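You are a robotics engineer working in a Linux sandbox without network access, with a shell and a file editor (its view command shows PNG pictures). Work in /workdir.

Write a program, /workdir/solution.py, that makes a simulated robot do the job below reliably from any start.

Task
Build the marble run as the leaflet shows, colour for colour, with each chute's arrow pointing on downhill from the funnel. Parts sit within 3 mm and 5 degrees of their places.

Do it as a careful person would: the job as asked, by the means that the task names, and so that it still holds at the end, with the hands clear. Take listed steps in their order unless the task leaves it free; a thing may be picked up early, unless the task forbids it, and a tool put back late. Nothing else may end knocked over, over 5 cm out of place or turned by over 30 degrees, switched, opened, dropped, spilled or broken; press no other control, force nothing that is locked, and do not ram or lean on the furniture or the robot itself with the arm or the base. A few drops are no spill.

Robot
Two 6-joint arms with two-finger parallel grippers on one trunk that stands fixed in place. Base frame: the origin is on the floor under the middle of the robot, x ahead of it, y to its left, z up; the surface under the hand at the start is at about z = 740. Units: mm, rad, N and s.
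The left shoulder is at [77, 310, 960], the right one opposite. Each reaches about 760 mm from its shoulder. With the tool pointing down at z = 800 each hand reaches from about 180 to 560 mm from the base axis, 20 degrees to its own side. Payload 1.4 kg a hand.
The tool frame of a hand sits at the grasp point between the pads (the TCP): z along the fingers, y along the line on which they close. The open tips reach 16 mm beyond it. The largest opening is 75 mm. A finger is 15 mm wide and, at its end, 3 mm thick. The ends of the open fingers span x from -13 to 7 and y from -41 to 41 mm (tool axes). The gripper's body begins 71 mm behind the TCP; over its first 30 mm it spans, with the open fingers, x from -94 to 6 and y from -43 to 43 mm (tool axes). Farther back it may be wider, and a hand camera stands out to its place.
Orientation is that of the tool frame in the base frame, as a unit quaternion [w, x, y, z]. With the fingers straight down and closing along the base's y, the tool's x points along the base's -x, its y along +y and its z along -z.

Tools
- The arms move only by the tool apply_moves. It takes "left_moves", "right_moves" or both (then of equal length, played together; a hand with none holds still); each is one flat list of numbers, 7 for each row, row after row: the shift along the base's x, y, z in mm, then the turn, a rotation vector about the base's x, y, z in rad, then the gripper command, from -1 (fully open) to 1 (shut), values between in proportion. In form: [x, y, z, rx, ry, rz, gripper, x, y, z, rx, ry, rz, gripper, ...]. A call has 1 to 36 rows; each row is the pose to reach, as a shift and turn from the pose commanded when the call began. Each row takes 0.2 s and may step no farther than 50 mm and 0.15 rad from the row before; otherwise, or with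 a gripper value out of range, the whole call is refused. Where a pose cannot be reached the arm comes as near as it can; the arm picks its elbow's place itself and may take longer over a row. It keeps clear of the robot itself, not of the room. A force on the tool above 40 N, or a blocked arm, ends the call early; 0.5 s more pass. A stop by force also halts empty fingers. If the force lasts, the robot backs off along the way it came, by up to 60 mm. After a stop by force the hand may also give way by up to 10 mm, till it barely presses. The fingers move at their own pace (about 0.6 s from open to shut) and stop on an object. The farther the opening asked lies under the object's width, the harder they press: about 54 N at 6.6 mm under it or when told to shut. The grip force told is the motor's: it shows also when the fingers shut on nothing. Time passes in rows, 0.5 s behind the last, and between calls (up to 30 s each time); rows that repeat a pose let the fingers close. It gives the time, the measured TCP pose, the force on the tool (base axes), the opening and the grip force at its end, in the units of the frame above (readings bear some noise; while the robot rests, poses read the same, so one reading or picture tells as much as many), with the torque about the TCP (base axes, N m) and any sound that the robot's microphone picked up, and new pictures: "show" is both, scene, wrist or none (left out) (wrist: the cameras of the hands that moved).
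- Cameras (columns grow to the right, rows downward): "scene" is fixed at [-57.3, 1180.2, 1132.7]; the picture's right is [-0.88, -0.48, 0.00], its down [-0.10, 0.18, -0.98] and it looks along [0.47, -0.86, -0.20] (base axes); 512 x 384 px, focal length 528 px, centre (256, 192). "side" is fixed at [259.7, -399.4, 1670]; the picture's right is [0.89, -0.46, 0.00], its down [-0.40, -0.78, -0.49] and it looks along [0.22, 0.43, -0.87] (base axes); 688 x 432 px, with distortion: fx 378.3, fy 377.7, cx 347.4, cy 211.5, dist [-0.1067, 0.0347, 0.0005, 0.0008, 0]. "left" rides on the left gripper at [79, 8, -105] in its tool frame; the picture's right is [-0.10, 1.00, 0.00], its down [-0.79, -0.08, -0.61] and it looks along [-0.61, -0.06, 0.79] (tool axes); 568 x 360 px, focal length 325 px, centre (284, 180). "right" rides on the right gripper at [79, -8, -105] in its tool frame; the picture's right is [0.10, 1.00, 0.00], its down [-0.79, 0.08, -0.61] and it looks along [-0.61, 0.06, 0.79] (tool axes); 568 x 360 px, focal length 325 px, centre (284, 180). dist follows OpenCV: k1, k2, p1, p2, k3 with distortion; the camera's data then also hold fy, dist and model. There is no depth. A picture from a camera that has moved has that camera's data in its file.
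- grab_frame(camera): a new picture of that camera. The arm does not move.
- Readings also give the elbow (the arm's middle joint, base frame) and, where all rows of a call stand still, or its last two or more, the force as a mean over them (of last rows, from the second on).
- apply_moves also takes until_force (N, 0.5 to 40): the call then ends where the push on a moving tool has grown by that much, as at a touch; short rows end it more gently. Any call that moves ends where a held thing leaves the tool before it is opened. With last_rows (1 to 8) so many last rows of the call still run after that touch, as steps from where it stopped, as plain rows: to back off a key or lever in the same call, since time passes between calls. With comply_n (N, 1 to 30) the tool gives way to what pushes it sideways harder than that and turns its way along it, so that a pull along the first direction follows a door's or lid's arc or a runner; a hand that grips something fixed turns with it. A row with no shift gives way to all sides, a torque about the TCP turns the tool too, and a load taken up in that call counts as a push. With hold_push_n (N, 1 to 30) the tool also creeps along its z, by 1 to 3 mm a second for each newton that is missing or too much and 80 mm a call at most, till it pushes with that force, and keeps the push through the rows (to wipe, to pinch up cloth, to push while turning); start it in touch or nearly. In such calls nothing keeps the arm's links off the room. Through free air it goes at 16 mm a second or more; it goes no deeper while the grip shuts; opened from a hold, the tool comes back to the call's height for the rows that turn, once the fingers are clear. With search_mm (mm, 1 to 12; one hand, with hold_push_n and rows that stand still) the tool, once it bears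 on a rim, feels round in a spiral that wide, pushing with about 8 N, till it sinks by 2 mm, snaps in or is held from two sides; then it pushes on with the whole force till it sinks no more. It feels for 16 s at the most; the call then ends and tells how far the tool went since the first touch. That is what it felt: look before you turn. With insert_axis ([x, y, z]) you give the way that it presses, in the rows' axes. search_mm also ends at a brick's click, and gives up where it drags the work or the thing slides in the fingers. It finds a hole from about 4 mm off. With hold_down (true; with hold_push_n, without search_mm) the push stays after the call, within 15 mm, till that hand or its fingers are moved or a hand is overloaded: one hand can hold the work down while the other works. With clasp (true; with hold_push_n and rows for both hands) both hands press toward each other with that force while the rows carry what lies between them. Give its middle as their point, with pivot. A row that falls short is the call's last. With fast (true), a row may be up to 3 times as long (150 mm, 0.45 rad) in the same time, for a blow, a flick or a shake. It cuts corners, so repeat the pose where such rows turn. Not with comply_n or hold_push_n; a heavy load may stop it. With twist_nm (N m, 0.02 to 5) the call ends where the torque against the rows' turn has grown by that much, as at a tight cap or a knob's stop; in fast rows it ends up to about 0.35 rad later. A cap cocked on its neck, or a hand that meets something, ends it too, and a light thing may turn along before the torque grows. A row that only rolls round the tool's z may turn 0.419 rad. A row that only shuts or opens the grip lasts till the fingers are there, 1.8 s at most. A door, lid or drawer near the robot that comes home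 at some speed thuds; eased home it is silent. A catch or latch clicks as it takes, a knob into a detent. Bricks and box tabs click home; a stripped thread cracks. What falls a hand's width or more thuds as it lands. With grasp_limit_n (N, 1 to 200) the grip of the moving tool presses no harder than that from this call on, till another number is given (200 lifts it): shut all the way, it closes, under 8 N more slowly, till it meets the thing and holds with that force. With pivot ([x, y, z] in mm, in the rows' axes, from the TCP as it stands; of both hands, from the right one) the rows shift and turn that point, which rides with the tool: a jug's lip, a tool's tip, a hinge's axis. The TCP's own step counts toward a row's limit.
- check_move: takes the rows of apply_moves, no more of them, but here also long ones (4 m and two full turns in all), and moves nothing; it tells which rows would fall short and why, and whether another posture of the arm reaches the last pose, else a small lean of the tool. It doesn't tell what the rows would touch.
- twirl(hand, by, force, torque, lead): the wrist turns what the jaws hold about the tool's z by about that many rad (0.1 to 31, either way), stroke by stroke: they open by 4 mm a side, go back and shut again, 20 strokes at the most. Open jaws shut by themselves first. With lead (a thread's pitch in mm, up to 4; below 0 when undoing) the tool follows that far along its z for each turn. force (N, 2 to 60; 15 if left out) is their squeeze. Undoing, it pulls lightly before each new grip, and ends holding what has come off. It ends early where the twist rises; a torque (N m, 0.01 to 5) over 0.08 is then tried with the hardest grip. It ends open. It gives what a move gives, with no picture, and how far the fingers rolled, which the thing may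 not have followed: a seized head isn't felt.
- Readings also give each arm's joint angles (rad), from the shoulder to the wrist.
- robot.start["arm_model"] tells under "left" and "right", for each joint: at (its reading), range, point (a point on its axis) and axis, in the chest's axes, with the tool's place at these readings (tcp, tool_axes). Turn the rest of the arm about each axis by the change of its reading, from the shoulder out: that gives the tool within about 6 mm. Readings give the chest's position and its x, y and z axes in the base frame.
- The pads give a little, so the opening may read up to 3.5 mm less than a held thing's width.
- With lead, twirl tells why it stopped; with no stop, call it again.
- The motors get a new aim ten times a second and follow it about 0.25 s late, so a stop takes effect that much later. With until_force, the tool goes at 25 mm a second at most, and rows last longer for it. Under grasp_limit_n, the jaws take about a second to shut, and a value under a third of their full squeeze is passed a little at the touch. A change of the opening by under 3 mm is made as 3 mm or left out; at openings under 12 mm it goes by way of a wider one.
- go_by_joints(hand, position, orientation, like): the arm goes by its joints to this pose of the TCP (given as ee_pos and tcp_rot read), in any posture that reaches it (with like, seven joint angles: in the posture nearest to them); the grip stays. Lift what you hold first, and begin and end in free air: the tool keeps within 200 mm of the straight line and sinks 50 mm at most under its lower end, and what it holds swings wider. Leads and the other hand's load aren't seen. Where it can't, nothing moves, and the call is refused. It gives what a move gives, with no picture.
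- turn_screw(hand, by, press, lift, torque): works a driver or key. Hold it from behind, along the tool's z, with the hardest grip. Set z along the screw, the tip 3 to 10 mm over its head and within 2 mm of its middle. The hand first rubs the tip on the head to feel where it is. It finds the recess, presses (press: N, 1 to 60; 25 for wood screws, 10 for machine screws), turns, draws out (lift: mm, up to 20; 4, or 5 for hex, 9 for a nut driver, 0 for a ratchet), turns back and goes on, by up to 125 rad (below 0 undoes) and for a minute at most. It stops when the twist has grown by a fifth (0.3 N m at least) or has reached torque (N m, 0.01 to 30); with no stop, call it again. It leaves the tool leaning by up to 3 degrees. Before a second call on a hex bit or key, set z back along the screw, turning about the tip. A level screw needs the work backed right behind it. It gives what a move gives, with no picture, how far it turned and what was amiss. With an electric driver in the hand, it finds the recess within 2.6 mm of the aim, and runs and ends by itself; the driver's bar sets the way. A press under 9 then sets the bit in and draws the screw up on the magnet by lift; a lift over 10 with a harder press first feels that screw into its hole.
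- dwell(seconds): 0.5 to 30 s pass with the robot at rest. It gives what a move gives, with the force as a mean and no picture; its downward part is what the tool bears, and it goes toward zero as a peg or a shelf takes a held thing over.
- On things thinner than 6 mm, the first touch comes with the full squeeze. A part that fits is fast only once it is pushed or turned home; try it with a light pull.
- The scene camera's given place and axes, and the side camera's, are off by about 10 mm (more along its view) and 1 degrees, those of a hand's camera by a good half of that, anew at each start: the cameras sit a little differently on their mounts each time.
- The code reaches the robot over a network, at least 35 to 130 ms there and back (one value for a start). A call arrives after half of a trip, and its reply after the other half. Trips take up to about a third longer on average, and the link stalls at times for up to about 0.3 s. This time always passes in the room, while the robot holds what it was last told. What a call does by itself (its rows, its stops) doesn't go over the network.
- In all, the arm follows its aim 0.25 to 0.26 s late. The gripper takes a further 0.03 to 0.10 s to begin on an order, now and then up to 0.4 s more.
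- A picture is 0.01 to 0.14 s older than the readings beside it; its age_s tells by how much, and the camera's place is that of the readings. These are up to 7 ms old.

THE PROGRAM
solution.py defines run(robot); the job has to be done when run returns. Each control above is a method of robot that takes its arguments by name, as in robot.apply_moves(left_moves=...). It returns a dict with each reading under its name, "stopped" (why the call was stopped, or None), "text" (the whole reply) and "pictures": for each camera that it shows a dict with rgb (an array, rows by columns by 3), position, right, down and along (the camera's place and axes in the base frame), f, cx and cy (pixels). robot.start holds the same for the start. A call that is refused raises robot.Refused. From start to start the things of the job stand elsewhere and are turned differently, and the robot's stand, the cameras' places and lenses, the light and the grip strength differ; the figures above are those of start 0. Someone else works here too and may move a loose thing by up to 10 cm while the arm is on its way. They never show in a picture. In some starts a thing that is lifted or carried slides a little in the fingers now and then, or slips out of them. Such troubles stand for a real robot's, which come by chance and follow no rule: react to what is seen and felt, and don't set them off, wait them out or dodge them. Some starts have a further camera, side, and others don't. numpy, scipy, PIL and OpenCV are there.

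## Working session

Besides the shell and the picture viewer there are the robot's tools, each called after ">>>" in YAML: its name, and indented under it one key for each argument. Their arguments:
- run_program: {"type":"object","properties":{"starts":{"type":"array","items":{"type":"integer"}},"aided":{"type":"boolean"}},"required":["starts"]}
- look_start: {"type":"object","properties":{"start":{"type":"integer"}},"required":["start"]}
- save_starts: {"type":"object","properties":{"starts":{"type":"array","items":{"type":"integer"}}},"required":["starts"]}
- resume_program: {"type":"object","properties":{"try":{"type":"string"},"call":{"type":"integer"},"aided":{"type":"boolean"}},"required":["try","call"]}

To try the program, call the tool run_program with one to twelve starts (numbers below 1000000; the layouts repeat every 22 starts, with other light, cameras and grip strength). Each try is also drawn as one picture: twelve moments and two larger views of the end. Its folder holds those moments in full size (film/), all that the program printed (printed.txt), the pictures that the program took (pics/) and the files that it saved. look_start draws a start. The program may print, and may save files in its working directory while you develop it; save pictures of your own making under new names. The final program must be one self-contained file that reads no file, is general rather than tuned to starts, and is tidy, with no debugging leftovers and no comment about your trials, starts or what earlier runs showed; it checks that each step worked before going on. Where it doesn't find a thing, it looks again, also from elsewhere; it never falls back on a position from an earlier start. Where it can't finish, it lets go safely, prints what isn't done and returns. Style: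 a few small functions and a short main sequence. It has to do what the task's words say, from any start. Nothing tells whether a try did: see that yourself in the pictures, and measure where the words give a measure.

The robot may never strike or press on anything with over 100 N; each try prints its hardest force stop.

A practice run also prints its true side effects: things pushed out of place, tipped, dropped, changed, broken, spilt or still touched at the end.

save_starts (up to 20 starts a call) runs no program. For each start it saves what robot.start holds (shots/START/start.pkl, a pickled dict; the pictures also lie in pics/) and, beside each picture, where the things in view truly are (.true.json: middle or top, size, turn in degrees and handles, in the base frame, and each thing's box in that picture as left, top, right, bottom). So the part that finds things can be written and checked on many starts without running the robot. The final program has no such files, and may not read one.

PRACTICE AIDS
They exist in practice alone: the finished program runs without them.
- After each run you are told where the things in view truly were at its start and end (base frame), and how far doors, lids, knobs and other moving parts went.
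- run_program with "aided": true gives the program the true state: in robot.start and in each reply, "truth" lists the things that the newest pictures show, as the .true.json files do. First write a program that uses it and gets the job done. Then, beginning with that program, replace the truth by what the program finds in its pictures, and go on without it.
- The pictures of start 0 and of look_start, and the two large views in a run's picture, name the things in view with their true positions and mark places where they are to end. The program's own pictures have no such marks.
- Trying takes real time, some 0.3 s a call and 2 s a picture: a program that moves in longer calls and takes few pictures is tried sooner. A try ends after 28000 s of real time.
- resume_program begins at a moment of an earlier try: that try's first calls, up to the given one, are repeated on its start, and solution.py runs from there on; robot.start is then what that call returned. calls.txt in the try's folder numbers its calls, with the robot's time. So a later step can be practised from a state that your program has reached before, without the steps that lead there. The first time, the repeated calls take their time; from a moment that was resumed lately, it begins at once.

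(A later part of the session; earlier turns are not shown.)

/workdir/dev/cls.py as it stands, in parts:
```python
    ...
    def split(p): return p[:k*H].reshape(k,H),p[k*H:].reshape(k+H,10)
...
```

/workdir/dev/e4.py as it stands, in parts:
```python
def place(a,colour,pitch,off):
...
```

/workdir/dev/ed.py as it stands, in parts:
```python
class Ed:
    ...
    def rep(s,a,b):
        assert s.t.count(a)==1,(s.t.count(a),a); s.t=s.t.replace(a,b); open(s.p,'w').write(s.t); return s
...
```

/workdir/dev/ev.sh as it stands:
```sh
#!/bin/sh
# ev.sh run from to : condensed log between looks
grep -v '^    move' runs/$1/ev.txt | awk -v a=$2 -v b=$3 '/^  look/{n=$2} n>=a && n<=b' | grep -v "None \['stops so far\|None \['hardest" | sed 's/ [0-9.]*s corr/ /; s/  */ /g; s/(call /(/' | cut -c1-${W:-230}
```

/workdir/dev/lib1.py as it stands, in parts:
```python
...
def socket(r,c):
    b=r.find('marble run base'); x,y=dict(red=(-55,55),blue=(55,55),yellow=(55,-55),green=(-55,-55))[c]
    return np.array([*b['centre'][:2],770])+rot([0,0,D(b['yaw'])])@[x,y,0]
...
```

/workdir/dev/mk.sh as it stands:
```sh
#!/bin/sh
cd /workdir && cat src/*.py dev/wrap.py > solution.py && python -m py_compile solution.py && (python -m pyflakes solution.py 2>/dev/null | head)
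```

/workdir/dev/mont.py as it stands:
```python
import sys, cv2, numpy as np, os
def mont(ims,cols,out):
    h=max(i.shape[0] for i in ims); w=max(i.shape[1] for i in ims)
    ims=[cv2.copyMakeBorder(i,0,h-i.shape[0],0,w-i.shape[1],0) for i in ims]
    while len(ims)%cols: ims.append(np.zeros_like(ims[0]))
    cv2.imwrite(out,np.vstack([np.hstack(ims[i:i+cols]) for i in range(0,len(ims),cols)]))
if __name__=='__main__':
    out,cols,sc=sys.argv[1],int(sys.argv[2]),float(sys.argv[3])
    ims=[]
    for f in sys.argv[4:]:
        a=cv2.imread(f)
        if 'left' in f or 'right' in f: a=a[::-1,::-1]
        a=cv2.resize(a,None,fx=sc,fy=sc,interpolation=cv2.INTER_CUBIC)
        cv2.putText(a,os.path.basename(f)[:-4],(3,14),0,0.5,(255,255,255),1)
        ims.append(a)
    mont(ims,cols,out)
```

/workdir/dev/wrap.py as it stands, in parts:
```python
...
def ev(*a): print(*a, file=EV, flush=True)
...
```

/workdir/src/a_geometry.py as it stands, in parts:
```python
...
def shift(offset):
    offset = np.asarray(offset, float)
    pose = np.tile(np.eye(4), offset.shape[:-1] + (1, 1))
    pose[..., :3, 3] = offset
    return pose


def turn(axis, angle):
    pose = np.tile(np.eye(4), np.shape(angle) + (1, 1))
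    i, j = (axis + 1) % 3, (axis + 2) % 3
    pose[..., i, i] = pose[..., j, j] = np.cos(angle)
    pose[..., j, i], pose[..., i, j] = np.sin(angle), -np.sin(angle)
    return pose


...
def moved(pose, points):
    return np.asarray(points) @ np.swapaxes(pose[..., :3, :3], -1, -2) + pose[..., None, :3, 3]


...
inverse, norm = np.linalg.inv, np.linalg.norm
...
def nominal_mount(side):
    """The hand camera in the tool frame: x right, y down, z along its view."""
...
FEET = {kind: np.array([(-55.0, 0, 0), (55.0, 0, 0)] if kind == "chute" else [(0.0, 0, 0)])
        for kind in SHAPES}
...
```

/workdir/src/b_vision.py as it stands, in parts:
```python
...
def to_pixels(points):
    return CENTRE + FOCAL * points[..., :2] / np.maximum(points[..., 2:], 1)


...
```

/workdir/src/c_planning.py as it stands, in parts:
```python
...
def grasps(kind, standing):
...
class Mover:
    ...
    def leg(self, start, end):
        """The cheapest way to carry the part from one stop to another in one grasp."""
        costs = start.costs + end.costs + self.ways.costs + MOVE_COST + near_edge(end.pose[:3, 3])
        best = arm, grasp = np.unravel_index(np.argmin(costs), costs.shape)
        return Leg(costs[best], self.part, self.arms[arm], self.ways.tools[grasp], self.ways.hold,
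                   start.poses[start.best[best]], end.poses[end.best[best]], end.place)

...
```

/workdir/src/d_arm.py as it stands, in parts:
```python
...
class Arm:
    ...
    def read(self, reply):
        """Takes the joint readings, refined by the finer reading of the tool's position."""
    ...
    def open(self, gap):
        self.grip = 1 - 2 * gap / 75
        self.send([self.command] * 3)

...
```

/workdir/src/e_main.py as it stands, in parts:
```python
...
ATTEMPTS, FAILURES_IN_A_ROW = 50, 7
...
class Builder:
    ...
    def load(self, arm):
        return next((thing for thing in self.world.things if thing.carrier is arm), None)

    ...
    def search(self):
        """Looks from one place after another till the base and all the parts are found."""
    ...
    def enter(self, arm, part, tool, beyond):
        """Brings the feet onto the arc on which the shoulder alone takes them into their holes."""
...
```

```bash
cd /workdir; sh dev/ev.sh 029_start67 118 140 | cut -c1-260
```

```text
 look 118 (338) l [-0.3 -0.6 0.7] 0.1deg held s0.96 chg 0.3mm 0.5deg viserr [ 0.1 3.3 -1.2]
 look 119 (343) l [1. 1.4 0.7] 0.2deg held s0.95 chg 0.8mm 1.0deg viserr [ 0.5 2.2 -0.7]
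 look 120 (346) l [ 0.3 0.5 -0.4] 0.1deg held s0.96 chg 0.4mm 0.5deg viserr [-0. 2.8 -1.3]
 homed 0.8 [-0.3 -0.4 -0. -0.4 -0.4 0. ]
 look 121 (349) l [ 0.1 -0.1 1.1] 0.1deg held s0.96 chg 1.1mm 1.9deg viserr [ 0.9 2.5 -1.1]
 look 122 (352) l [-1. -1.6 -0.5] 0.1deg held s0.96 chg 1.0mm 1.6deg viserr [ 0. 2.9 -0.8]
 look 123 (357) l [ 0.2 0.2 -0.7] 0.0deg held s0.97 chg 0.1mm 0.1deg viserr [ 1.2 2.9 -0.4]
 homed 0.4 [ 0. 0. 0. -0.3 0.1 -0. ]
 look 124 (360) l [ 0.2 0.4 -0.2] 0.0deg held s0.94 chg 1.2mm 1.7deg viserr [ 1.2 2.5 -0.3]
 look 125 (363) l [-0.5 -0.8 -0.4] 0.1deg held s0.96 chg 1.0mm 1.9deg viserr [ 0.7 2.8 -1. ]
 look 126 (368) l [0.4 0.8 0.8] 0.1deg held s0.96 chg 0.1mm 0.2deg viserr [ 1.1 2.8 -0.5]
 look 127 (371) l [ 0.3 0.6 -0. ] 0.1deg held s0.96 chg 0.5mm 0.3deg viserr [ 0.6 2.3 -1.1]
 homed 0.5 [ 0.1 -0.3 0.1 -0.1 -0.2 -0.1]
 look 128 (374) l [0.3 0.6 1.5] 0.2deg held s0.95 chg 0.6mm 1.3deg viserr [ 0.8 1.7 -1.2]
 look 129 (377) l [-0.5 -0.6 -1.2] 0.1deg held s0.96 chg 0.7mm 0.2deg viserr [-0.2 1.4 -0.9]
 look 130 (382) l [-0.4 -0.4 -0.5] 0.1deg held s0.95 chg 0.3mm 0.2deg viserr [ 0.3 1. -0.2]
 homed 0.9 [-0. 0.6 -0. -0.2 0.6 0.1]
 look 131 (385) l [-0. 0. -0.3] 0.1deg held s0.96 chg 0.9mm 0.7deg viserr [ 0.2 1.9 -0.8]
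 look 132 (387) l [-1.2 0.5 -0.2] 0.2deg ~orange chute(638,38,904)>orange chute(638,38,903)
 CARRIED orange chute(638,38,903) seated [ 0.1 0.8 -0.9]
PLAN t627 call 388 pink turret(734,-204,739) right cost 12 pitch 54 z 27 to [623.2 -14.2 951.7] (('blue',), 4) margins 0.57 0.65
 look 133 (392) r [-0.9 -1. 1.6] 0.1deg
 look 134 (394) r [ 0.8 0.4 -0.1] 0.1deg
 homed 1.3 [-0.8 1. -0.2]
 look 135 (397) r [0. 0. 0.] 0.0deg held s0.85 chg 0.6mm 0.2deg viserr [-0.7 4.1 3. ]
 picked gap 42.2
 look 136 (399) r [-2.8 0.2 -3. ] 0.2deg held s0.93 chg 0.8mm 0.1deg viserr [ 0.9 -0.8 0.9]
 look 137 (401) r [-1.3 2.2 1.2] 0.2deg held s0.93 chg 0.1mm 0.1deg viserr [ 1.1 -0.4 0.6]
 look 138 (406) r [ 0.3 -0.1 0.1] 0.1deg held s0.86 chg 0.4mm 0.1deg viserr [ 1.2 -0.9 1. ]
 homed 0.8 [-0.2 0.8 0. -0. -0.2 0. ]
 look 139 (409) r [0. 0.5 0.4] 0.2deg held s0.87 chg 0.5mm 0.2deg viserr [ 0.6 -0.1 0.2]
 look 140 (411) r [-0.5 -0. 0.1] 0.0deg ~pink turret(623,-15,952)>pink turret(623,-15,952)
 CARRIED pink turret(623,-15,952) seated [ 0.3 0.4 -0.1]
PLAN t673 call 412 pink turret(544,274,740) left cost 9 pitch 38 z 30 to [546.6 121. 856.7] (('green',), 2) margins 1.05 1.17
```

```bash
cd /workdir; python dev/mont.py tmp/m.png 2 1.0 runs/029_start67/v118.jpg runs/029_start67/v120.jpg runs/029_start67/v124.jpg runs/029_start67/v130.jpg; sed -n '/look 108/,/look 132/p' runs/029_start67/ev.txt | cut -c1-200
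```

```text
  look 108 (call 309) r 0.2s corr [-0.2  0.   0.1] 0.2deg ~purple chute(571,0,856)>purple chute(571,0,855)
    move 5 rows [-0.   0.  30.6] err [-0.2 -0.9 -1.6] bend 0.95
   CARRIED purple chute(571,0,855) seated [-0.6  0.2 -0.5]
PLAN t530 call 310 orange chute(613,293,740) left cost 11 pitch 54 z 50 to [639.6  39.  903.9] (('red', 'blue'), 3) margins 1.02 0.62
    move 25 rows [-210.  -444.8   65.7] err [ 0.4 -0.9  0.6] bend 1.43
    move 25 rows [ 308.7 -194.4 -172. ] err [-0.1  1.1  1. ] bend 1.62
  look 109 (call 314) l 0.1s corr [-0.5  0.7  0.9] 0.8deg
    move 6 rows [  2.   -1.  -39.1] err [-0.3  2.5 -1.1] bend 1.63
  look 110 (call 316) l 0.1s corr [ 0.8 -3.2  0.3] 0.3deg ?white base a9873 v0.29 f0.77 s0.51
   homed 1.2 [-0.9  0.8  0.2]
   arrow 434
    move 3 rows [ 0.  0. 18.] err [-2.  -0.5 -3.8] bend 1.62
  look 111 (call 319) l 0.1s corr [-0.3  0.5 -1.4] 0.1deg ?white base a11573 v0.29 f0.83 s0.58 ?yellow funnel a558 v0.07 f0.34 s0.42 held s0.86 chg 0.6mm 0.3deg viserr [ 0.9 -0.9 -0.5]
   picked gap 34.8
    move 24 rows [   8.  -252.9  213.4] err [-0.3  1.8 -4.2] bend 0.56
  look 112 (call 321) l 0.1s corr [0. 0. 0.] 0.0deg held s0.97 chg 2.9mm 3.5deg viserr [ 1.3  3.6 -0.5]
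    move 4 rows [  1.8  -2.2 -25.9] err [-1.4 -0.9 -5.3] bend 0.63
  look 113 (call 323) l 0.1s corr [ 0.1  1.8 -0.3] 0.1deg held s0.95 chg 0.2mm 0.5deg viserr [-0.4  2.5 -1.6]
    move 2 rows [ 0.4 -0.5 -9.4] err [-0.3  1.5 -4.7] bend 0.71
  look 114 (call 325) l 0.1s corr [-0.6 -0.7 -1.4] 0.2deg held s0.97 chg 0.2mm 0.4deg viserr [-0.6  3.3 -1.1]
    move 2 rows [ 1.1 -0.6  1.1] err [-0.7  0.7 -1.6] bend 0.71
    move 2 rows [ 0.9 -0.5  0.9] err [-0.6  0.7 -0.7] bend 0.71
    move 2 rows [-0.4 -0.7  0. ] err [-0.2 -0.5  0.5] bend 0.71
    move 2 rows [0.2 0.3 0. ] err [ 0.4  0.7 -0.5] bend 0.71
  look 115 (call 330) l 0.1s corr [-0.1 -0.2  0.6] 0.1deg held s0.97 chg 0.1mm 0.2deg viserr [-0.5  3.2 -1.7]
   homed 0.6 [ 0.2 -0.3 -0.1  0.3 -0.4  0. ]
    move 2 rows [ 0.  -0.  -5.4] err [-0.2  0.   2.2] bend 0.72
    move 3 rows [ 0.9 -0.7 -9.6] err [ 3.2 -1.3  9.1] bend 0.73
  look 116 (call 333) l 0.1s corr [-0.  -0.4  1.3] 0.1deg held s0.95 chg 1.0mm 1.6deg viserr [ 0.4  2.8 -1.1]
    move 3 rows [ 0.  0. 16.] err [-0.5  0.9  5.3] bend 0.65
    move 3 rows [ -5.1   2.6 -13.3] err [-1.2  1.3 -3.3] bend 0.75
  look 117 (call 336) l 0.1s corr [-0.8 -1.1 -1.9] 0.2deg held s0.97 chg 0.7mm 1.3deg viserr [-0.1  3.3 -0.8]
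    move 2 rows [ 2.6 -0.2  2.1] err [-0.5 -0.4 -0.9] bend 0.75
  look 118 (call 338) l 0.1s corr [-0.3 -0.6  0.7] 0.1deg held s0.96 chg 0.3mm 0.5deg viserr [ 0.1  3.3 -1.2]
    move 2 rows [ 0.5  0.8 -0. ] err [-0.6 -0.3 -0.2] bend 0.75
    move 2 rows [ 0.1  0.2 -0. ] err [-0.4 -0.8  0.2] bend 0.75
    move 2 rows [ 0.5  0.8 -0. ] err [-0.6 -1.2 -0.6] bend 0.75
    move 2 rows [ 0.6  0.9 -0. ] err [1.1 1.7 0.8] bend 0.75
  look 119 (call 343) l 0.1s corr [1.  1.4 0.7] 0.2deg held s0.95 chg 0.8mm 1.0deg viserr [ 0.5  2.2 -0.7]
    move 2 rows [-0.2 -2.   0.9] err [-0.7  0.3 -0.2] bend 0.75
    move 2 rows [ 0.8 -0.4  0.8] err [-0.1  0.2 -0.4] bend 0.75
  look 120 (call 346) l 0.1s corr [ 0.3  0.5 -0.4] 0.1deg held s0.96 chg 0.4mm 0.5deg viserr [-0.   2.8 -1.3]
   homed 0.8 [-0.3 -0.4 -0.  -0.4 -0.4  0. ]
    move 3 rows [ 0.1 -0.  -7.8] err [-0.1 -0.5  2.3] bend 0.75
    move 3 rows [ 1.4 -1.1 -9.7] err [ 3.9 -0.1 10.4] bend 0.76
  look 121 (call 349) l 0.1s corr [ 0.1 -0.1  1.1] 0.1deg held s0.96 chg 1.1mm 1.9deg viserr [ 0.9  2.5 -1.1]
    move 3 rows [ 0.  0. 16.] err [-1.2  0.8  2.9] bend 0.69
    move 3 rows [ -2.    0.4 -11.9] err [ 0.8 -1.1 -1.6] bend 0.70
  look 122 (call 352) l 0.1s corr [-1.  -1.6 -0.5] 0.1deg held s0.96 chg 1.0mm 1.6deg viserr [ 0.   2.9 -0.8]
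    move 2 rows [ 1.5  2.5 -0.1] err [-1.1 -1.2  0.2] bend 0.70
    move 2 rows [ 0.7  1.2 -0. ] err [-0.4 -0.7 -0.1] bend 0.70
    move 2 rows [ 0.2  0.3 -0. ] err [-0.3 -0.3 -0. ] bend 0.70
    move 2 rows [ 0.4  0.7 -0. ] err [-0.1 -0.6  0.1] bend 0.70
  look 123 (call 357) l 0.1s corr [ 0.2  0.2 -0.7] 0.0deg held s0.97 chg 0.1mm 0.1deg viserr [ 1.2  2.9 -0.4]
   homed 0.4 [ 0.   0.   0.  -0.3  0.1 -0. ]
    move 3 rows [ 0.1 -0.  -7.9] err [-0.4 -0.   1.4] bend 0.70
    move 3 rows [-1.4  0.8 -8.8] err [ 2.4 -0.6 10.4] bend 0.73
  look 124 (call 360) l 0.1s corr [ 0.2  0.4 -0.2] 0.0deg held s0.94 chg 1.2mm 1.7deg viserr [ 1.2  2.5 -0.3]
    move 3 rows [ 0.  0. 16.] err [-1.4  1.2 -5.9] bend 0.68
    move 2 rows [-4.4  1.6 -1.9] err [-1.8  0.7 -1.6] bend 0.76
  look 125 (call 363) l 0.1s corr [-0.5 -0.8 -0.4] 0.1deg held s0.96 chg 1.0mm 1.9deg viserr [ 0.7  2.8 -1. ]
    move 2 rows [2.8 0.1 2.1] err [-1.  -1.2 -1.2] bend 0.76
    move 2 rows [ 0.6  0.9 -0. ] err [-1.2 -0.6 -1. ] bend 0.76
    move 2 rows [1.5 0.3 1. ] err [-1.4 -0.1 -1.2] bend 0.76
    move 2 rows [1.4 0.2 1. ] err [-1.4 -0.2 -0.9] bend 0.76
  look 126 (call 368) l 0.1s corr [0.4 0.8 0.8] 0.1deg held s0.96 chg 0.1mm 0.2deg viserr [ 1.1  2.8 -0.5]
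    move 2 rows [ 0.7 -0.6  0.8] err [-1.   0.  -0.7] bend 0.76
    move 2 rows [ 0.9 -0.2  0.8] err [-0.1 -0.5 -0.1] bend 0.76
  look 127 (call 371) l 0.1s corr [ 0.3  0.6 -0. ] 0.1deg held s0.96 chg 0.5mm 0.3deg viserr [ 0.6  2.3 -1.1]
   homed 0.5 [ 0.1 -0.3  0.1 -0.1 -0.2 -0.1]
    move 4 rows [ 0.1 -0.1 -9.4] err [-0.3 -0.1  2.5] bend 0.77
    move 3 rows [ 2.9 -2.1 -9.9] err [ 1.5 -0.3 10. ] bend 0.77
  look 128 (call 374) l 0.1s corr [0.3 0.6 1.5] 0.2deg held s0.95 chg 0.6mm 1.3deg viserr [ 0.8  1.7 -1.2]
    move 3 rows [ 0. -0. 16.] err [-0.4  1.6  1.7] bend 0.71
    move 3 rows [  0.6  -3.  -11.1] err [-0.7  0.5 -5.3] bend 0.68
  look 129 (call 377) l 0.1s corr [-0.5 -0.6 -1.2] 0.1deg held s0.96 chg 0.7mm 0.2deg viserr [-0.2  1.4 -0.9]
    move 2 rows [ 1.9 -0.6  1.7] err [-0.   0.6 -0. ] bend 0.68
    move 2 rows [-0.3 -0.5  0. ] err [0.  0.8 0.1] bend 0.68
    move 2 rows [ 0.7 -0.6  0.9] err [-1.3  0.3 -1.8] bend 0.68
    move 2 rows [ 1.2 -0.6  1.2] err [ 0.2 -0.3 -0.8] bend 0.68
  look 130 (call 382) l 0.1s corr [-0.4 -0.4 -0.5] 0.1deg held s0.95 chg 0.3mm 0.2deg viserr [ 0.3  1.  -0.2]
   homed 0.9 [-0.   0.6 -0.  -0.2  0.6  0.1]
    move 2 rows [ 0.  -0.  -5.8] err [-0.5 -0.1  1.5] bend 0.68
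    move 3 rows [-2.5  2.5 -8.9] err [ 0.7 -1.   2. ] bend 0.75
  look 131 (call 385) l 0.1s corr [-0.   0.  -0.3] 0.1deg held s0.96 chg 0.9mm 0.7deg viserr [ 0.2  1.9 -0.8]
  look 132 (call 387) l 0.2s corr [-1.2  0.5 -0.2] 0.2deg ~orange chute(638,38,904)>orange chute(638,38,903)
```

View /workdir/tmp/m.png

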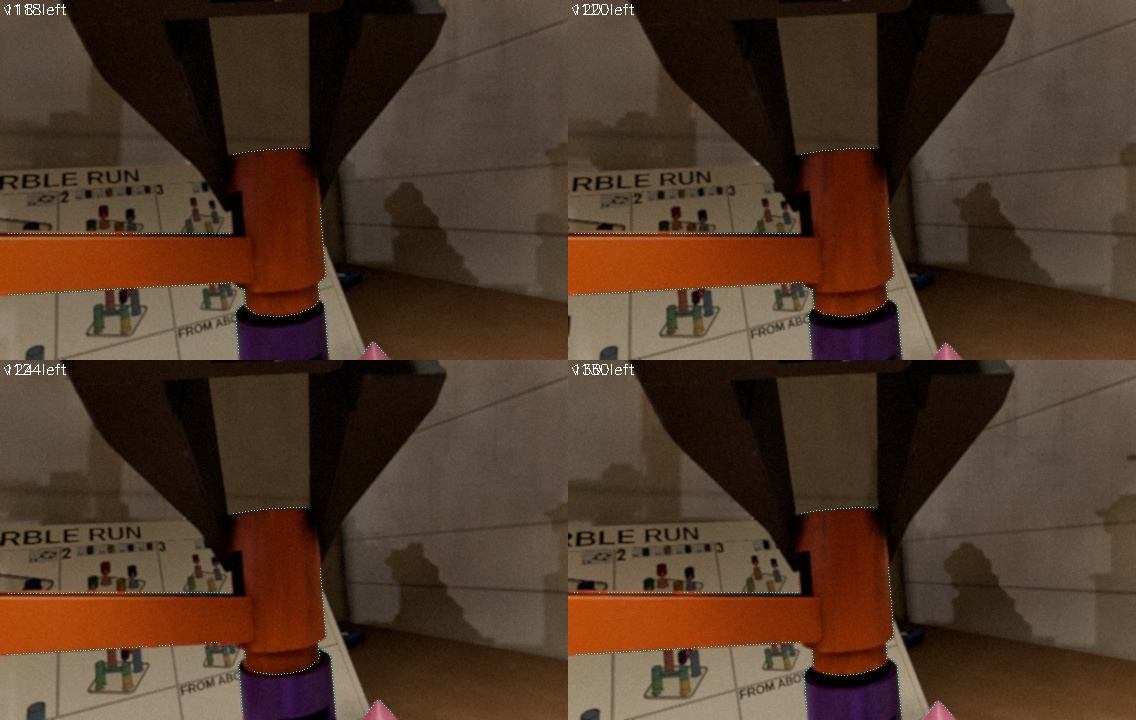

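```bash
cd /workdir; ls runs | awk -F_ '{print $1}' | uniq -c | tail -8; head -c 1200 dev/h1.py; echo; python - <<'E'
import pickle
L=pickle.load(open('runs/029_start67/log.pkl','rb'))
print(L[349][2]['truth'])
E=pickle.load(open('runs/029_start67/events.pkl','rb'))
print([e[:3] for e in E[:30]])
E
```

```text
      4 022
      3 023
      2 024
      2 025
      2 026
      4 027
     12 028
     12 029
import sys,glob,pickle; sys.path.insert(0,'dev')
for f in sorted(glob.glob('src/[ab]*.py')): exec(compile(open(f).read(),f,'exec'))
PAL=np.uint8([(0,0,255),(0,128,255),(0,255,255),(0,200,0),(160,160,0),(255,60,0),(160,0,120),(200,150,255),(230,230,230),(40,40,40)])
L=pickle.load(open('runs/015_start3/log.pkl','rb')); out=[]
for c in (14,43):
    rgb=cv2.imdecode(L[c][2]['pictures']['right']['rgb'],1); s=classify(rgb.astype(np.float32)/255)
    out.append(np.hstack([rgb[::-1,::-1,::-1],PAL[s.argmax(0)][::-1,::-1]]))
cv2.imwrite('tmp/m.jpg',np.vstack(out))

[{'name': 'marble run base', 'centre': [583.0, 59.0, 755.0], 'size': [190.0, 190.0, 30.0], 'yaw': -105.0, 'tilt': 0, 'foot_top_z': [740.0, 770.0]}, {'name': 'red column', 'centre': [651.0, 97.0, 789.0], 'size': [35.0, 35.0, 58.0], 'yaw': -47.0, 'tilt': 2, 'foot_top_z': [760.0, 819.0]}, {'name': 'red column', 'centre': [653.0, 96.0, 837.0], 'size': [35.0, 35.0, 58.0], 'yaw': -32.0, 'tilt': 2, 'foot_top_z': [808.0, 867.0]}, {'name': 'red column', 'centre': [654.0, 95.0, 885.0], 'size': [35.0, 35.0, 58.0], 'yaw': -109.0, 'tilt': 2, 'foot_top_z': [856.0, 915.0]}, {'name': 'blue column', 'centre': [621.0, -9.0, 837.0], 'size': [35.0, 35.0, 58.0], 'yaw': -86.0, 'tilt': 0, 'foot_top_z': [808.0, 866.0]}, {'name': 'blue column', 'centre': [621.0, -8.0, 789.0], 'size': [35.0, 35.0, 58.0], 'yaw': -116.0, 'tilt': 0, 'foot_top_z':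 [760.0, 818.0]}, {'name': 'yellow column', 'centre': [515.0, 20.0, 789.0], 'size': [35.0, 35.0, 58.0], 'yaw': -32.0, 'tilt': 0, 'foot_top_z': [760.0, 818.0]}, {'name': 'green column', 'centre': [544.0, 127.0, 789.0], 'size': [35.0, 35.0, 58.0], 'yaw': -135.0, 'tilt': 0, 'foot_top_z': [760.0, 818.0]}, {'name': 'orange chute', 'centre': [637.0, 45.0, 944.0], 'size': [145.0, 35.0, 58.0], 'yaw': -103.0, 'tilt': 0, 'foot_top_z': [914.0, 973.0]}, {'name': 'purple chute', 'centre': [568.0, 6.0, 885.0], 'size': [145.0, 35.0, 58.0], 'yaw': 165.0, 'tilt': 0, 'foot_top_z': [856.0, 914.0]}, {'name': 'teal chute', 'centre': [530.0, 73.0, 837.0], 'size': [145.0, 35.0, 58.0], 'yaw': 75.0, 'tilt': 0, 'foot_top_z': [808.0, 866.0]}, {'name': 'yellow funnel', 'centre': [730.0, 249.0, 768.0], 'size': [78.0, 78.0, 57.0], 'yaw': -73.0, 'tilt': 0, 'foot_top_z': [740.0, 797.0]}, {'name': 'pink turret', 'centre': [441.0, -314.0, 768.0], 'size': [44.0, 44.0, 56.0], 'yaw': -73.0, 'tilt': 0, 'foot_top_z': [740.0, 796.0]}, {'name': 'pink turret', 'centre': [541.0, 281.0, 768.0], 'size': [44.0, 44.0, 56.0], 'yaw': -86.0, 'tilt': 0, 'foot_top_z': [740.0, 796.0]}, {'name': 'pink turret', 'centre': [733.0, -198.0, 768.0], 'size': [44.0, 44.0, 56.0], 'yaw': -93.0, 'tilt': 0, 'foot_top_z': [740.0, 796.0]}, {'name': 'leaflet', 'centre': [903.0, -46.0, 873.0], 'size': [420.0, 193.0, 265.0], 'yaw': -99.0, 'tilt': 0, 'foot_top_z': [740.0, 1005.0]}]
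[('look', 6, 'left'), ('look', 8, 'left'), ('look', 12, 'right'), ('look', 14, 'right'), ('look', 18, 'left'), ('look', 20, 'left'), ('look', 22, 'left'), ('take', 23, 'left'), ('look', 25, 'left'), ('look', 27, 'left'), ('look', 29, 'left'), ('look', 33, 'left'), ('look', 35, 'left'), ('look', 38, 'left'), ('let_go', 38, 'left'), ('look', 40, 'left'), ('look', 44, 'left'), ('look', 46, 'left'), ('take', 47, 'left'), ('look', 49, 'left'), ('look', 51, 'left'), ('look', 53, 'left'), ('look', 58, 'left'), ('look', 63, 'left'), ('look', 66, 'left'), ('look', 69, 'left'), ('look', 71, 'left'), ('look', 74, 'left'), ('let_go', 74, 'left'), ('look', 76, 'left')]
```

```bash
cd /workdir; cat > dev/ho.py <<'E'
"""ho.py runs...: each try at a hole, with the true offset of the part from its true place (outward, sideways)."""
import sys,re,pickle,numpy as np,collections
np.set_printoptions(precision=1,suppress=True,linewidth=200)
S={"red": (-55, 55), "blue": (55, 55), "yellow": (55, -55), "green": (-55, -55)}
R=[]
for r in [a for a in sys.argv[1:] if a[0]!='-']:
    L=pickle.load(open(r+'/log.pkl','rb')); tries=[]; picked=False; call=0
    for l in open(r+'/ev.txt'):
        if l.startswith('PLAN'):
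            plan=re.search(r'call \d+ (\w+ \w+)\S*.*? (left|right) cost (\d+) pitch (\d+)',l); pl=re.search(r"\((\(.*\)), (\d)\)",l); tries=[]; picked=False
        elif l.startswith('  look'): call=int(re.search(r'call (\d+)',l)[1]); look=int(l.split()[1])
        elif 'picked' in l: picked=True
        elif 'homed' in l and picked and pl:
            T=L[call][2].get('truth',[]); tw=eval(pl[1]); st=int(pl[2]); b=[t for t in T if 'base' in t['name']]
            u=[t for t in T if t['name']==plan[1]]
            if not b or not u: tries.append((look,np.full(2,np.nan))); continue
            b=b[0]; y=np.radians(b['yaw']); M=np.array([[np.cos(y),-np.sin(y)],[np.sin(y),np.cos(y)]])
            s=np.r_[b['centre'][:2]+M@np.mean([S[t] for t in tw],0),789+48*st+10]
            u=min(u,key=lambda t:np.linalg.norm(t['centre']-s)); d=(u['centre']-s)[:2]
            o=s[:2]-(60,300 if plan[2]=='left' else -300); o/=np.linalg.norm(o)
            tries.append((look,np.array([d@o,(o[0]*d[1]-o[1]*d[0])*(1 if plan[2]=='left' else -1)])))
        elif 'CARRIED' in l and pl:
            for i,(lk,d) in enumerate(tries): R.append((r[5:],lk,plan[1].split()[1]+('0' if pl[2]=='0' else ''),plan[2],int(plan[4]),i,i==len(tries)-1,d))
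G=collections.defaultdict(list)
for x in R: G[x[2],x[5],x[6]].append(x)
for k in sorted(G):
    d=np.array([x[7] for x in G[k]]); print(k,len(d),'mean',np.nanmean(d,0),'sd',np.nanstd(d,0))
if '-v' in sys.argv:
    for x in R:
        if not x[6] or x[5]: print(*x)
E
python dev/ho.py -v runs/029_*; python dev/ho.py runs/028_*
```

```text
('chute', 0, False) 2 mean [-3.  -0.6] sd [1.2 0.1]
('chute', 0, True) 34 mean [ 0.5 -0.1] sd [1.4 1. ]
('chute', 1, False) 2 mean [-3.4  0.3] sd [1.2 0.1]
('chute', 2, False) 1 mean [-1.5  0.7] sd [0. 0.]
('chute', 2, True) 1 mean [ 1.8 -1.3] sd [0. 0.]
('chute', 3, False) 1 mean [-6.   0.9] sd [0. 0.]
('chute', 4, True) 1 mean [ 2.4 -0.9] sd [0. 0.]
('column', 0, True) 36 mean [-0.2 -0.2] sd [0.9 0.7]
('column0', 0, False) 13 mean [ 0.5 -0.4] sd [1.4 0.5]
('column0', 0, True) 35 mean [ 0.5 -0.1] sd [1.  0.6]
('column0', 1, False) 4 mean [-0.5 -0.1] sd [1.3 0.8]
('column0', 1, True) 9 mean [-1.2 -0.3] sd [1.5 0.8]
('column0', 2, False) 1 mean [ 3.6 -0.2] sd [0. 0.]
('column0', 2, True) 3 mean [ 2.5 -0.5] sd [0.7 0.5]
('column0', 3, True) 1 mean [-2.2 -0. ] sd [0. 0.]
('funnel', 0, True) 12 mean [-1.2  0.7] sd [1.1 1.1]
('turret', 0, True) 36 mean [ 0.5 -0.1] sd [1.4 0.8]
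029_start49 38 column0 left 31 0 False [ 1.2 -0.2]
029_start49 40 column0 left 31 1 True [-1.  -0.2]
029_start64 19 column0 left 45 0 False [1.  0.6]
029_start64 22 column0 left 45 1 True [-2.1  0. ]
029_start64 37 column0 left 31 0 False [ 1.2 -0.6]
029_start64 40 column0 left 31 1 False [1.7 0.7]
029_start64 43 column0 left 31 2 True [ 3.4 -0.7]
029_start64 117 chute left 45 0 False [-1.8 -0.7]
029_start64 120 chute left 45 1 False [-2.2  0.2]
029_start64 122 chute left 45 2 True [ 1.8 -1.3]
029_start67 21 column0 left 50 0 False [-0.2  0.6]
029_start67 24 column0 left 50 1 True [-3.8  0.3]
029_start67 31 column0 right 31 0 False [ 0.7 -0.9]
029_start67 33 column0 right 31 1 False [-0.9  0.7]
029_start67 35 column0 right 31 2 True [1.8 0.2]
029_start67 44 column0 left 31 0 False [ 0.1 -0.6]
029_start67 46 column0 left 31 1 False [-1.8 -1.3]
029_start67 48 column0 left 31 2 True [ 2.3 -0.9]
029_start67 115 chute left 54 0 False [-4.3 -0.5]
029_start67 120 chute left 54 1 False [-4.7  0.4]
029_start67 123 chute left 54 2 False [-1.5  0.7]
029_start67 127 chute left 54 3 False [-6.   0.9]
029_start67 130 chute left 54 4 True [ 2.4 -0.9]
029_start69 26 column0 right 38 0 False [ 1.4 -0.3]
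029_start69 29 column0 right 38 1 True [ 1.4 -0.3]
029_start70 33 column0 right 31 0 False [ 1.2 -1. ]
029_start70 35 column0 right 31 1 True [-0.5 -2. ]
029_start72 21 column0 left 54 0 False [ 0.4 -0.4]
029_start72 24 column0 left 54 1 True [-2.8 -0.9]
029_start73 18 column0 left 38 0 False [ 1.6 -0.3]
029_start73 21 column0 left 38 1 True [-1.1  0.5]
029_start74 25 column0 left 52 0 False [-4. -1.]
029_start74 30 column0 left 52 1 True [-1.7 -0.9]
029_start74 38 column0 right 31 0 False [ 0.5 -0.8]
029_start74 41 column0 right 31 1 False [-0.9 -0.4]
029_start74 43 column0 right 31 2 False [ 3.6 -0.2]
029_start74 45 column0 right 31 3 True [-2.2 -0. ]
029_start75 18 column0 right 56 0 False [1.1 0.1]
029_start75 23 column0 right 56 1 True [0.7 0.8]
('chute', 0, False) 6 mean [-1.4 -0.2] sd [1.6 0.8]
('chute', 0, True) 22 mean [ 0.1 -0.3] sd [1.2 0.7]
('chute', 1, False) 6 mean [-2.5 -0.6] sd [1.5 1.2]
('chute', 2, False) 2 mean [ 1.2 -0.1] sd [2.9 0.9]
('chute', 2, True) 4 mean [ 0.5 -1.1] sd [0.8 0.8]
('chute', 3, True) 2 mean [-3.5 -0.9] sd [2.2 1.3]
('column', 0, True) 29 mean [-0.5 -0. ] sd [1.8 0.7]
('column0', 0, False) 12 mean [ 0.6 -0.5] sd [1.9 0.9]
('column0', 0, True) 32 mean [0.5 0. ] sd [1.5 0.6]
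('column0', 1, False) 4 mean [-2.6 -0.7] sd [3.3 0.4]
('column0', 1, True) 8 mean [-2.  -0.3] sd [2.  0.7]
('column0', 2, False) 2 mean [1.6 0. ] sd [0.4 0. ]
('column0', 2, True) 2 mean [-0.6  0.1] sd [3.3 1.3]
('column0', 3, True) 2 mean [-3.1 -0.3] sd [1. 0.]
('funnel', 0, True) 8 mean [-1.4 -0.2] sd [1.5 0.7]
('turret', 0, False) 3 mean [ 4.5 -1.5] sd [0.6 0.3]
('turret', 0, True) 21 mean [ 0.  -0.1] sd [1.4 0.8]
('turret', 1, False) 3 mean [ 3.7 -1.5] sd [0.8 0.5]
('turret', 2, False) 3 mean [ 8.1 -1.9] sd [0.3 0.6]
('turret', 3, True) 3 mean [ 2.5 -0.6] sd [0.5 1.3]
```

```bash
cd /workdir; cat > dev/ch2.py <<'E'
"""ch2.py runs...: chute legs: where the far foot lies in the picture, and the number of tries."""
import sys,re,pickle,glob,numpy as np
for f in sorted(glob.glob('src/a*.py')+glob.glob('src/b*.py')): exec(compile(open(f).read(),f,'exec'))
np.set_printoptions(precision=0,suppress=True,linewidth=200)
R=[]
for r in sys.argv[1:]:
    L=pickle.load(open(r+'/log.pkl','rb')); tries=[]; picked=False
    for l in open(r+'/ev.txt'):
        if l.startswith('PLAN'):
            plan=re.search(r'call \d+ (\w+ \w+)\S*.*? (left|right) cost (\d+) pitch (\d+)',l); pl=re.search(r"\((\(.*\)), (\d)\)",l); tries=[]; picked=False
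        elif l.startswith('  look'): call=int(re.search(r'call (\d+)',l)[1]); look=int(l.split()[1]); ve=l.split('viserr')[1].strip() if 'viserr' in l else ''
        elif 'picked' in l: picked=True
        elif 'homed' in l and picked and pl and 'chute' in plan[1]:
            o=L[call][2]; u=[t for t in o['truth'] if t['name']==plan[1]]
            if not u: continue
            u=u[0]; p=o['pictures'][plan[2]]; C=np.eye(4); C[:3,:3]=np.transpose([p['right'],p['down'],p['along']]); C[:3,3]=p['position']
            F=moved(inverse(C)@shift(np.array(u['centre'])-(0,0,29))@turn(Z,np.radians(u['yaw'])),FEET['chute']); F=F[np.argsort(norm(F,axis=1))]
            tries.append((look,to_pixels(F),ve))
        elif 'CARRIED' in l and tries: R.append((abs(tries[0][1][1,0]-284),r[5:],plan[1][:6],plan[2][0],plan[4],len(tries),tries[0][0],tries[0][1].ravel(),tries[0][2]))
for x in sorted(R,key=lambda x:x[0]): print('%3d'%x[0],*x[1:])
E
OPENBLAS_NUM_THREADS=1 python dev/ch2.py runs/028_* runs/029_*
```

```text
  4 029_start74 orange l 54 1 124 [652. -42. 280.  44.] [ 2.6 -0.4 -1.2]
120 029_start75 teal c r 36 1 84 [265.  43. 404. 109.] [ 1.4 -0.4  0.3]
122 029_start46 teal c r 27 1 82 [278.  83. 407. 157.] [ 1.2 -0.8  1.2]
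124 028_start55 teal c r 18 1 83 [276.  88. 409. 168.] [-0.3 -0.1  0.4]
125 028_start63 teal c r 27 1 76 [274.  58. 409. 139.] [ 0.6 -0.1 -0.5]
127 028_start44 teal c r 27 1 81 [286.  78. 412. 152.] [ 1.4 -0.3  0.4]
128 028_start60 teal c r 27 1 80 [281.  84. 412. 153.] [-0.7  0.5 -0.5]
131 029_start70 teal c r 27 1 87 [272.  52. 416. 124.] [ 1.8 -0.   0.8]
132 029_start74 teal c r 27 1 95 [277.  67. 416. 135.] [ 1.9 -0.8  0.1]
132 029_start49 teal c r 27 1 82 [279.  69. 417. 143.] [ 1.  -0.6 -0.1]
135 029_start64 teal c r 27 1 79 [285.  84. 419. 150.] [ 1.5 -0.4  0. ]
136 028_start58 teal c r 36 1 87 [291.  79. 420. 148.] [ 0.6  0.3 -0. ]
140 028_start64 teal c r 27 1 90 [286.  78. 424. 145.] [ 0.4  1.2 -0.3]
141 029_start73 teal c r 27 1 68 [289.  77. 425. 149.] [ 1.2 -0.4  0.6]
145 029_start62 teal c r 36 1 79 [305.  98. 430. 166.] [ 0.7 -0.6  0.2]
151 029_start62 purple r 45 1 103 [303.  96. 132. 129.] [ 1.6 -0.6  0.6]
152 028_start62 purple r 45 1 158 [303.  94. 132. 129.] [-0.2  1.7 -0.1]
152 029_start66 teal c r 18 1 78 [297.  51. 436. 110.] [-0.5  0.2 -0.2]
153 029_start64 purple r 27 1 106 [288.  98. 130. 146.] [ 0.1 -0.2  0.7]
154 028_start63 purple r 27 1 102 [290.  66. 129. 110.] [-0.9  0.4 -0.3]
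155 028_start60 purple r 27 1 100 [283. 101. 128. 149.] [-0.5 -0.1  0.1]
157 029_start72 teal c l 36 1 82 [298.  58. 441. 107.] [-0.  -1.   0.5]
157 028_start55 purple r 27 1 102 [291.  95. 126. 133.] [ 1.2 -0.9  0. ]
159 029_start67 teal c l 27 1 88 [291.  75. 443. 121.] [ 1.1 -0.8 -0.5]
160 028_start58 purple r 45 1 107 [294.  67. 124.  98.] [ 0.9 -0.8 -0. ]
160 029_start49 purple r 27 1 101 [285.  86. 123. 134.] [ 0.5 -0.5 -0.7]
162 028_start45 teal c l 27 1 87 [293.  70. 446. 118.] [-0.8 -0.4 -0.3]
162 028_start65 purple r 27 1 96 [279.  59. 121. 103.] [0.2 0.3 0.6]
163 029_start75 purple r 36 1 110 [279.  40. 120.  86.] [ 2.3 -1.5  0.1]
164 029_start70 purple r 27 1 107 [284.  70. 120. 109.] [0.6 0.9 0.2]
165 028_start44 purple r 27 1 100 [290.  88. 118. 126.] [ 0.7  0.2 -0.5]
166 029_start74 purple r 27 1 113 [285.  68. 118. 104.] [ 1.5 -0.7 -0.5]
166 029_start66 purple r 27 1 96 [291.  92. 118. 129.] [ 0.2 -0.4 -0.5]
173 029_start69 purple r 36 1 103 [292.  94. 111. 126.] [ 1.1 -0.8  0.5]
175 029_start49 orange l 45 1 112 [271.  55. 109. 100.] [ 1.3 -0.4  0.2]
175 029_start64 orange l 45 3 117 [266.  36. 109. 109.] [-0.4  1.2 -0.5]
175 029_start73 purple r 36 1 87 [290.  70. 108. 102.] [ 1.1  0.4 -0.1]
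181 028_start58 orange l 45 3 117 [284.   8. 102.  62.] [ 1.2  1.8 -0.4]
184 029_start62 orange l 54 1 113 [276.  31.  99.  76.] [ 1.1  0.3 -0.6]
187 028_start62 orange l 54 1 170 [277.  25.  97.  69.] [ 1.8  1.5 -0. ]
191 029_start72 purple r 36 1 100 [285.  42.  92.  64.] [ 1.2 -0.9 -0.1]
201 028_start65 orange l 54 4 107 [276.  40.  82.  69.] [-0.8  2.4  0.2]
208 029_start66 orange l 45 1 106 [282.  44.  76.  70.] [-0.3  0.3 -0.3]
209 028_start44 orange l 45 1 109 [282.  42.  75.  69.] [-0.2  0.1 -0.4]
212 028_start60 orange l 45 3 109 [273.  55.  72.  88.] [-0.   1.2 -0.8]
212 028_start63 orange l 45 3 111 [272.  48.  71.  93.] [ 0.2  0.5 -1. ]
214 029_start67 purple r 36 1 106 [280.   6.  69.  15.] [0.2 0.5 0.1]
215 028_start55 orange l 45 3 113 [267.  49.  68.  97.] [ 0.6  1.3 -0.9]
217 029_start46 purple r 36 1 101 [297.  57.  66.  42.] [-1.5  0.4 -1. ]
219 029_start70 orange l 45 1 116 [262.  58.  64. 104.] [-0.6  0.2  0.1]
228 028_start61 purple r 36 1 101 [282.  30.  56.  29.] [0.1 1.1 0.1]
228 028_start65 teal c l 27 1 76 [275.  79.  55.  97.] [-0.3  0.6  0.1]
232 029_start69 teal c l 18 1 85 [295.  79.  51.  19.] [ 0.5 -0.4  0.3]
235 029_start69 orange l 45 1 113 [284.  14.  49.  38.] [-1.6 -0.4 -0.6]
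242 028_start61 teal c l 27 1 82 [303.  52.  41. -11.] [ 0.1  0.2 -0.5]
244 029_start73 orange l 45 1 97 [266.  44.  39.  81.] [ 0.   1.2 -0.8]
247 028_start45 purple r 36 1 109 [279.  11.  36.  -5.] [ 0.  -0.3 -0.3]
260 028_start62 teal c l 27 1 133 [284.  77.  24.  36.] [-0.4 -1.1 -0. ]
262 029_start72 orange l 54 1 109 [279.  -1.  21.  31.] [ 0.   2.3 -0.8]
263 029_start75 orange l 54 1 120 [272.  18.  20.  51.] [ 0.2 -0.2 -0.4]
337 028_start45 orange l 54 4 118 [274.  15. 622. -61.] [ 1.3 -2.1 -0.4]
357 028_start61 orange l 54 1 111 [300.  -9. 642. -49.] [0.4 1.  0.4]
367 029_start46 orange l 54 1 112 [300. -22. 651. -83.] [  2.   -4.9 -12.8]
386 029_start67 orange l 54 5 115 [ 279.   21.  671. -100.] [-0.5  3.2 -1.7]
```

```bash
cd /workdir; cp -r src src_v6; cat dev/ed.py; python - <<'E'
import sys; sys.path.insert(0,'dev')
from ed import Ed
e=Ed('e_main')
e.rep('''# How far beyond a hole to aim, try by try. The camera tells distance worst, and a foot that bears
# on a rim slides outward; a socket gives way less than a tower does.
AIMS, SOCKET_AIM = (-1.0, -2.4, 1.0, -3.8, 2.8), -1.5
ATTEMPTS''','''ATTEMPTS''')
e.rep('''def reachable(arm''','''def aims(place):
    """How far beyond its hole to aim a part, try by try: the camera tells distance worst. The first
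    aim is short, since a foot that bears on a rim slides outward, most of all on a firm socket."""
    first = -2.8 if place.storey == 0 else -0.3 if place.kind == "chute" else -1.0
    return first + np.array([0, 1.7, -1.7, 3.4, -3.4, 0])


def reachable(arm''')
e.rep('''        for beyond in AIMS:
            self.enter(arm, part, tool, beyond + (0 if leg.place.storey else SOCKET_AIM))''','''        for beyond in aims(leg.place):
            self.enter(arm, part, tool, beyond)''')
E
grep -n "aims" src/e_main.py; OPENBLAS_NUM_THREADS=1 python - <<'E'
import glob
for f in sorted(glob.glob('src/*.py')): exec(compile(open(f).read(),f,'exec'))
np.set_printoptions(precision=0,suppress=True,linewidth=200)
g=grasps('chute',True)
for t,c in zip(g.tools,g.costs):
    if c<6 and t[0,3]>0 and t[2,3]>44 and t[2,3]<53:
        cam=t@nominal_mount('left'); px=to_pixels(moved(inverse(cam),FEET['chute']))
        print('pitch %d head %d z %d cost %.1f'%(np.degrees(np.arccos(-t[2,2]))+.5,np.degrees(np.arctan2(t[1,2],t[0,2])),t[2,3],c),px.ravel())
E
```

```text
class Ed:
    def __init__(s,name): s.p='/workdir/'+(name if '/' in name else 'src/'+name+'.py'); s.t=open(s.p).read()
    def rep(s,a,b):
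        assert s.t.count(a)==1,(s.t.count(a),a); s.t=s.t.replace(a,b); open(s.p,'w').write(s.t); return s
    def cut(s,a,z,b):
        assert s.t.count(a)==1,(s.t.count(a),a); i=s.t.index(a); j=s.t.index(z,i+1); s.t=s.t[:i]+b+s.t[j:]; open(s.p,'w').write(s.t); return s
21:def aims(place):
222:        for beyond in aims(leg.place):
pitch 46 head 59 z 52 cost 3.9 [628. -78. 276.  61.]
pitch 55 head 59 z 50 cost 4.7 [669. -70. 275.  54.]
pitch 46 head 70 z 52 cost 0.9 [601. -31. 276.  61.]
pitch 55 head 70 z 50 cost 1.7 [630. -29. 275.  54.]
pitch 46 head 80 z 52 cost 0.9 [569.   6. 276.  61.]
pitch 55 head 80 z 50 cost 1.7 [590.   2. 275.  54.]
pitch 46 head 90 z 52 cost 0.9 [537.  34. 276.  61.]
pitch 55 head 90 z 50 cost 1.7 [552.  25. 275.  54.]
pitch 46 head 100 z 52 cost 0.9 [505.  57. 276.  61.]
pitch 55 head 100 z 50 cost 1.7 [516.  44. 275.  54.]
pitch 46 head 110 z 52 cost 0.9 [474.  74. 276.  61.]
pitch 55 head 110 z 50 cost 1.7 [482.  58. 275.  54.]
pitch 46 head 119 z 52 cost 0.9 [445.  88. 276.  61.]
pitch 55 head 119 z 50 cost 1.7 [450.  70. 275.  54.]
pitch 19 head 130 z 44 cost 2.2 [420. 175. 282. 109.]
pitch 46 head 130 z 52 cost 2.9 [417.  99. 276.  61.]
pitch 55 head 130 z 50 cost 3.7 [420.  79. 275.  54.]
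pitch 19 head -130 z 44 cost 2.3 [171. 195. 282. 109.]
pitch 46 head -130 z 52 cost 2.9 [161. 123. 276.  61.]
pitch 55 head -130 z 50 cost 3.7 [155. 104. 275.  54.]
pitch 46 head -120 z 52 cost 0.9 [133. 118. 276.  61.]
pitch 55 head -120 z 50 cost 1.7 [125. 101. 275.  54.]
pitch 46 head -110 z 52 cost 0.9 [104. 110. 276.  61.]
pitch 55 head -109 z 50 cost 1.7 [ 94.  97. 275.  54.]
pitch 46 head -100 z 52 cost 0.9 [ 72. 100. 276.  61.]
pitch 55 head -100 z 50 cost 1.7 [ 60.  90. 275.  54.]
pitch 46 head -90 z 52 cost 0.9 [ 39.  85. 276.  61.]
pitch 55 head -90 z 50 cost 1.7 [ 24.  80. 275.  54.]
pitch 46 head -80 z 52 cost 0.9 [  4.  66. 276.  61.]
pitch 55 head -80 z 50 cost 1.7 [-15.  67. 275.  54.]
pitch 46 head -69 z 52 cost 0.9 [-31.  40. 276.  61.]
pitch 55 head -69 z 50 cost 1.7 [-58.  48. 275.  54.]
pitch 46 head -59 z 52 cost 3.9 [-67.   6. 276.  61.]
pitch 55 head -59 z 50 cost 4.7 [-102.   22.  275.   54.]
```

```bash
cd /workdir; python - <<'E'
import sys; sys.path.insert(0,'dev')
from ed import Ed
e=Ed('c_planning')
e.rep('''    return np.interp(angle, (40, 50, 60, 110, 120, 130), (60, 2, 0, 0, 3, 25))''','''    return np.interp(angle, (40, 50, 60, 90, 120, 130), (60, 2, 0, 0, 5, 25))''')
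e.rep('''"""A chute is held across its length: else a finger meets the trough or hides the other tube."""''','''"""A chute is held across its length: else a finger meets the trough, or the other tube isn't seen."""''')
E
sh dev/mk.sh
```

```text
(no output)
```

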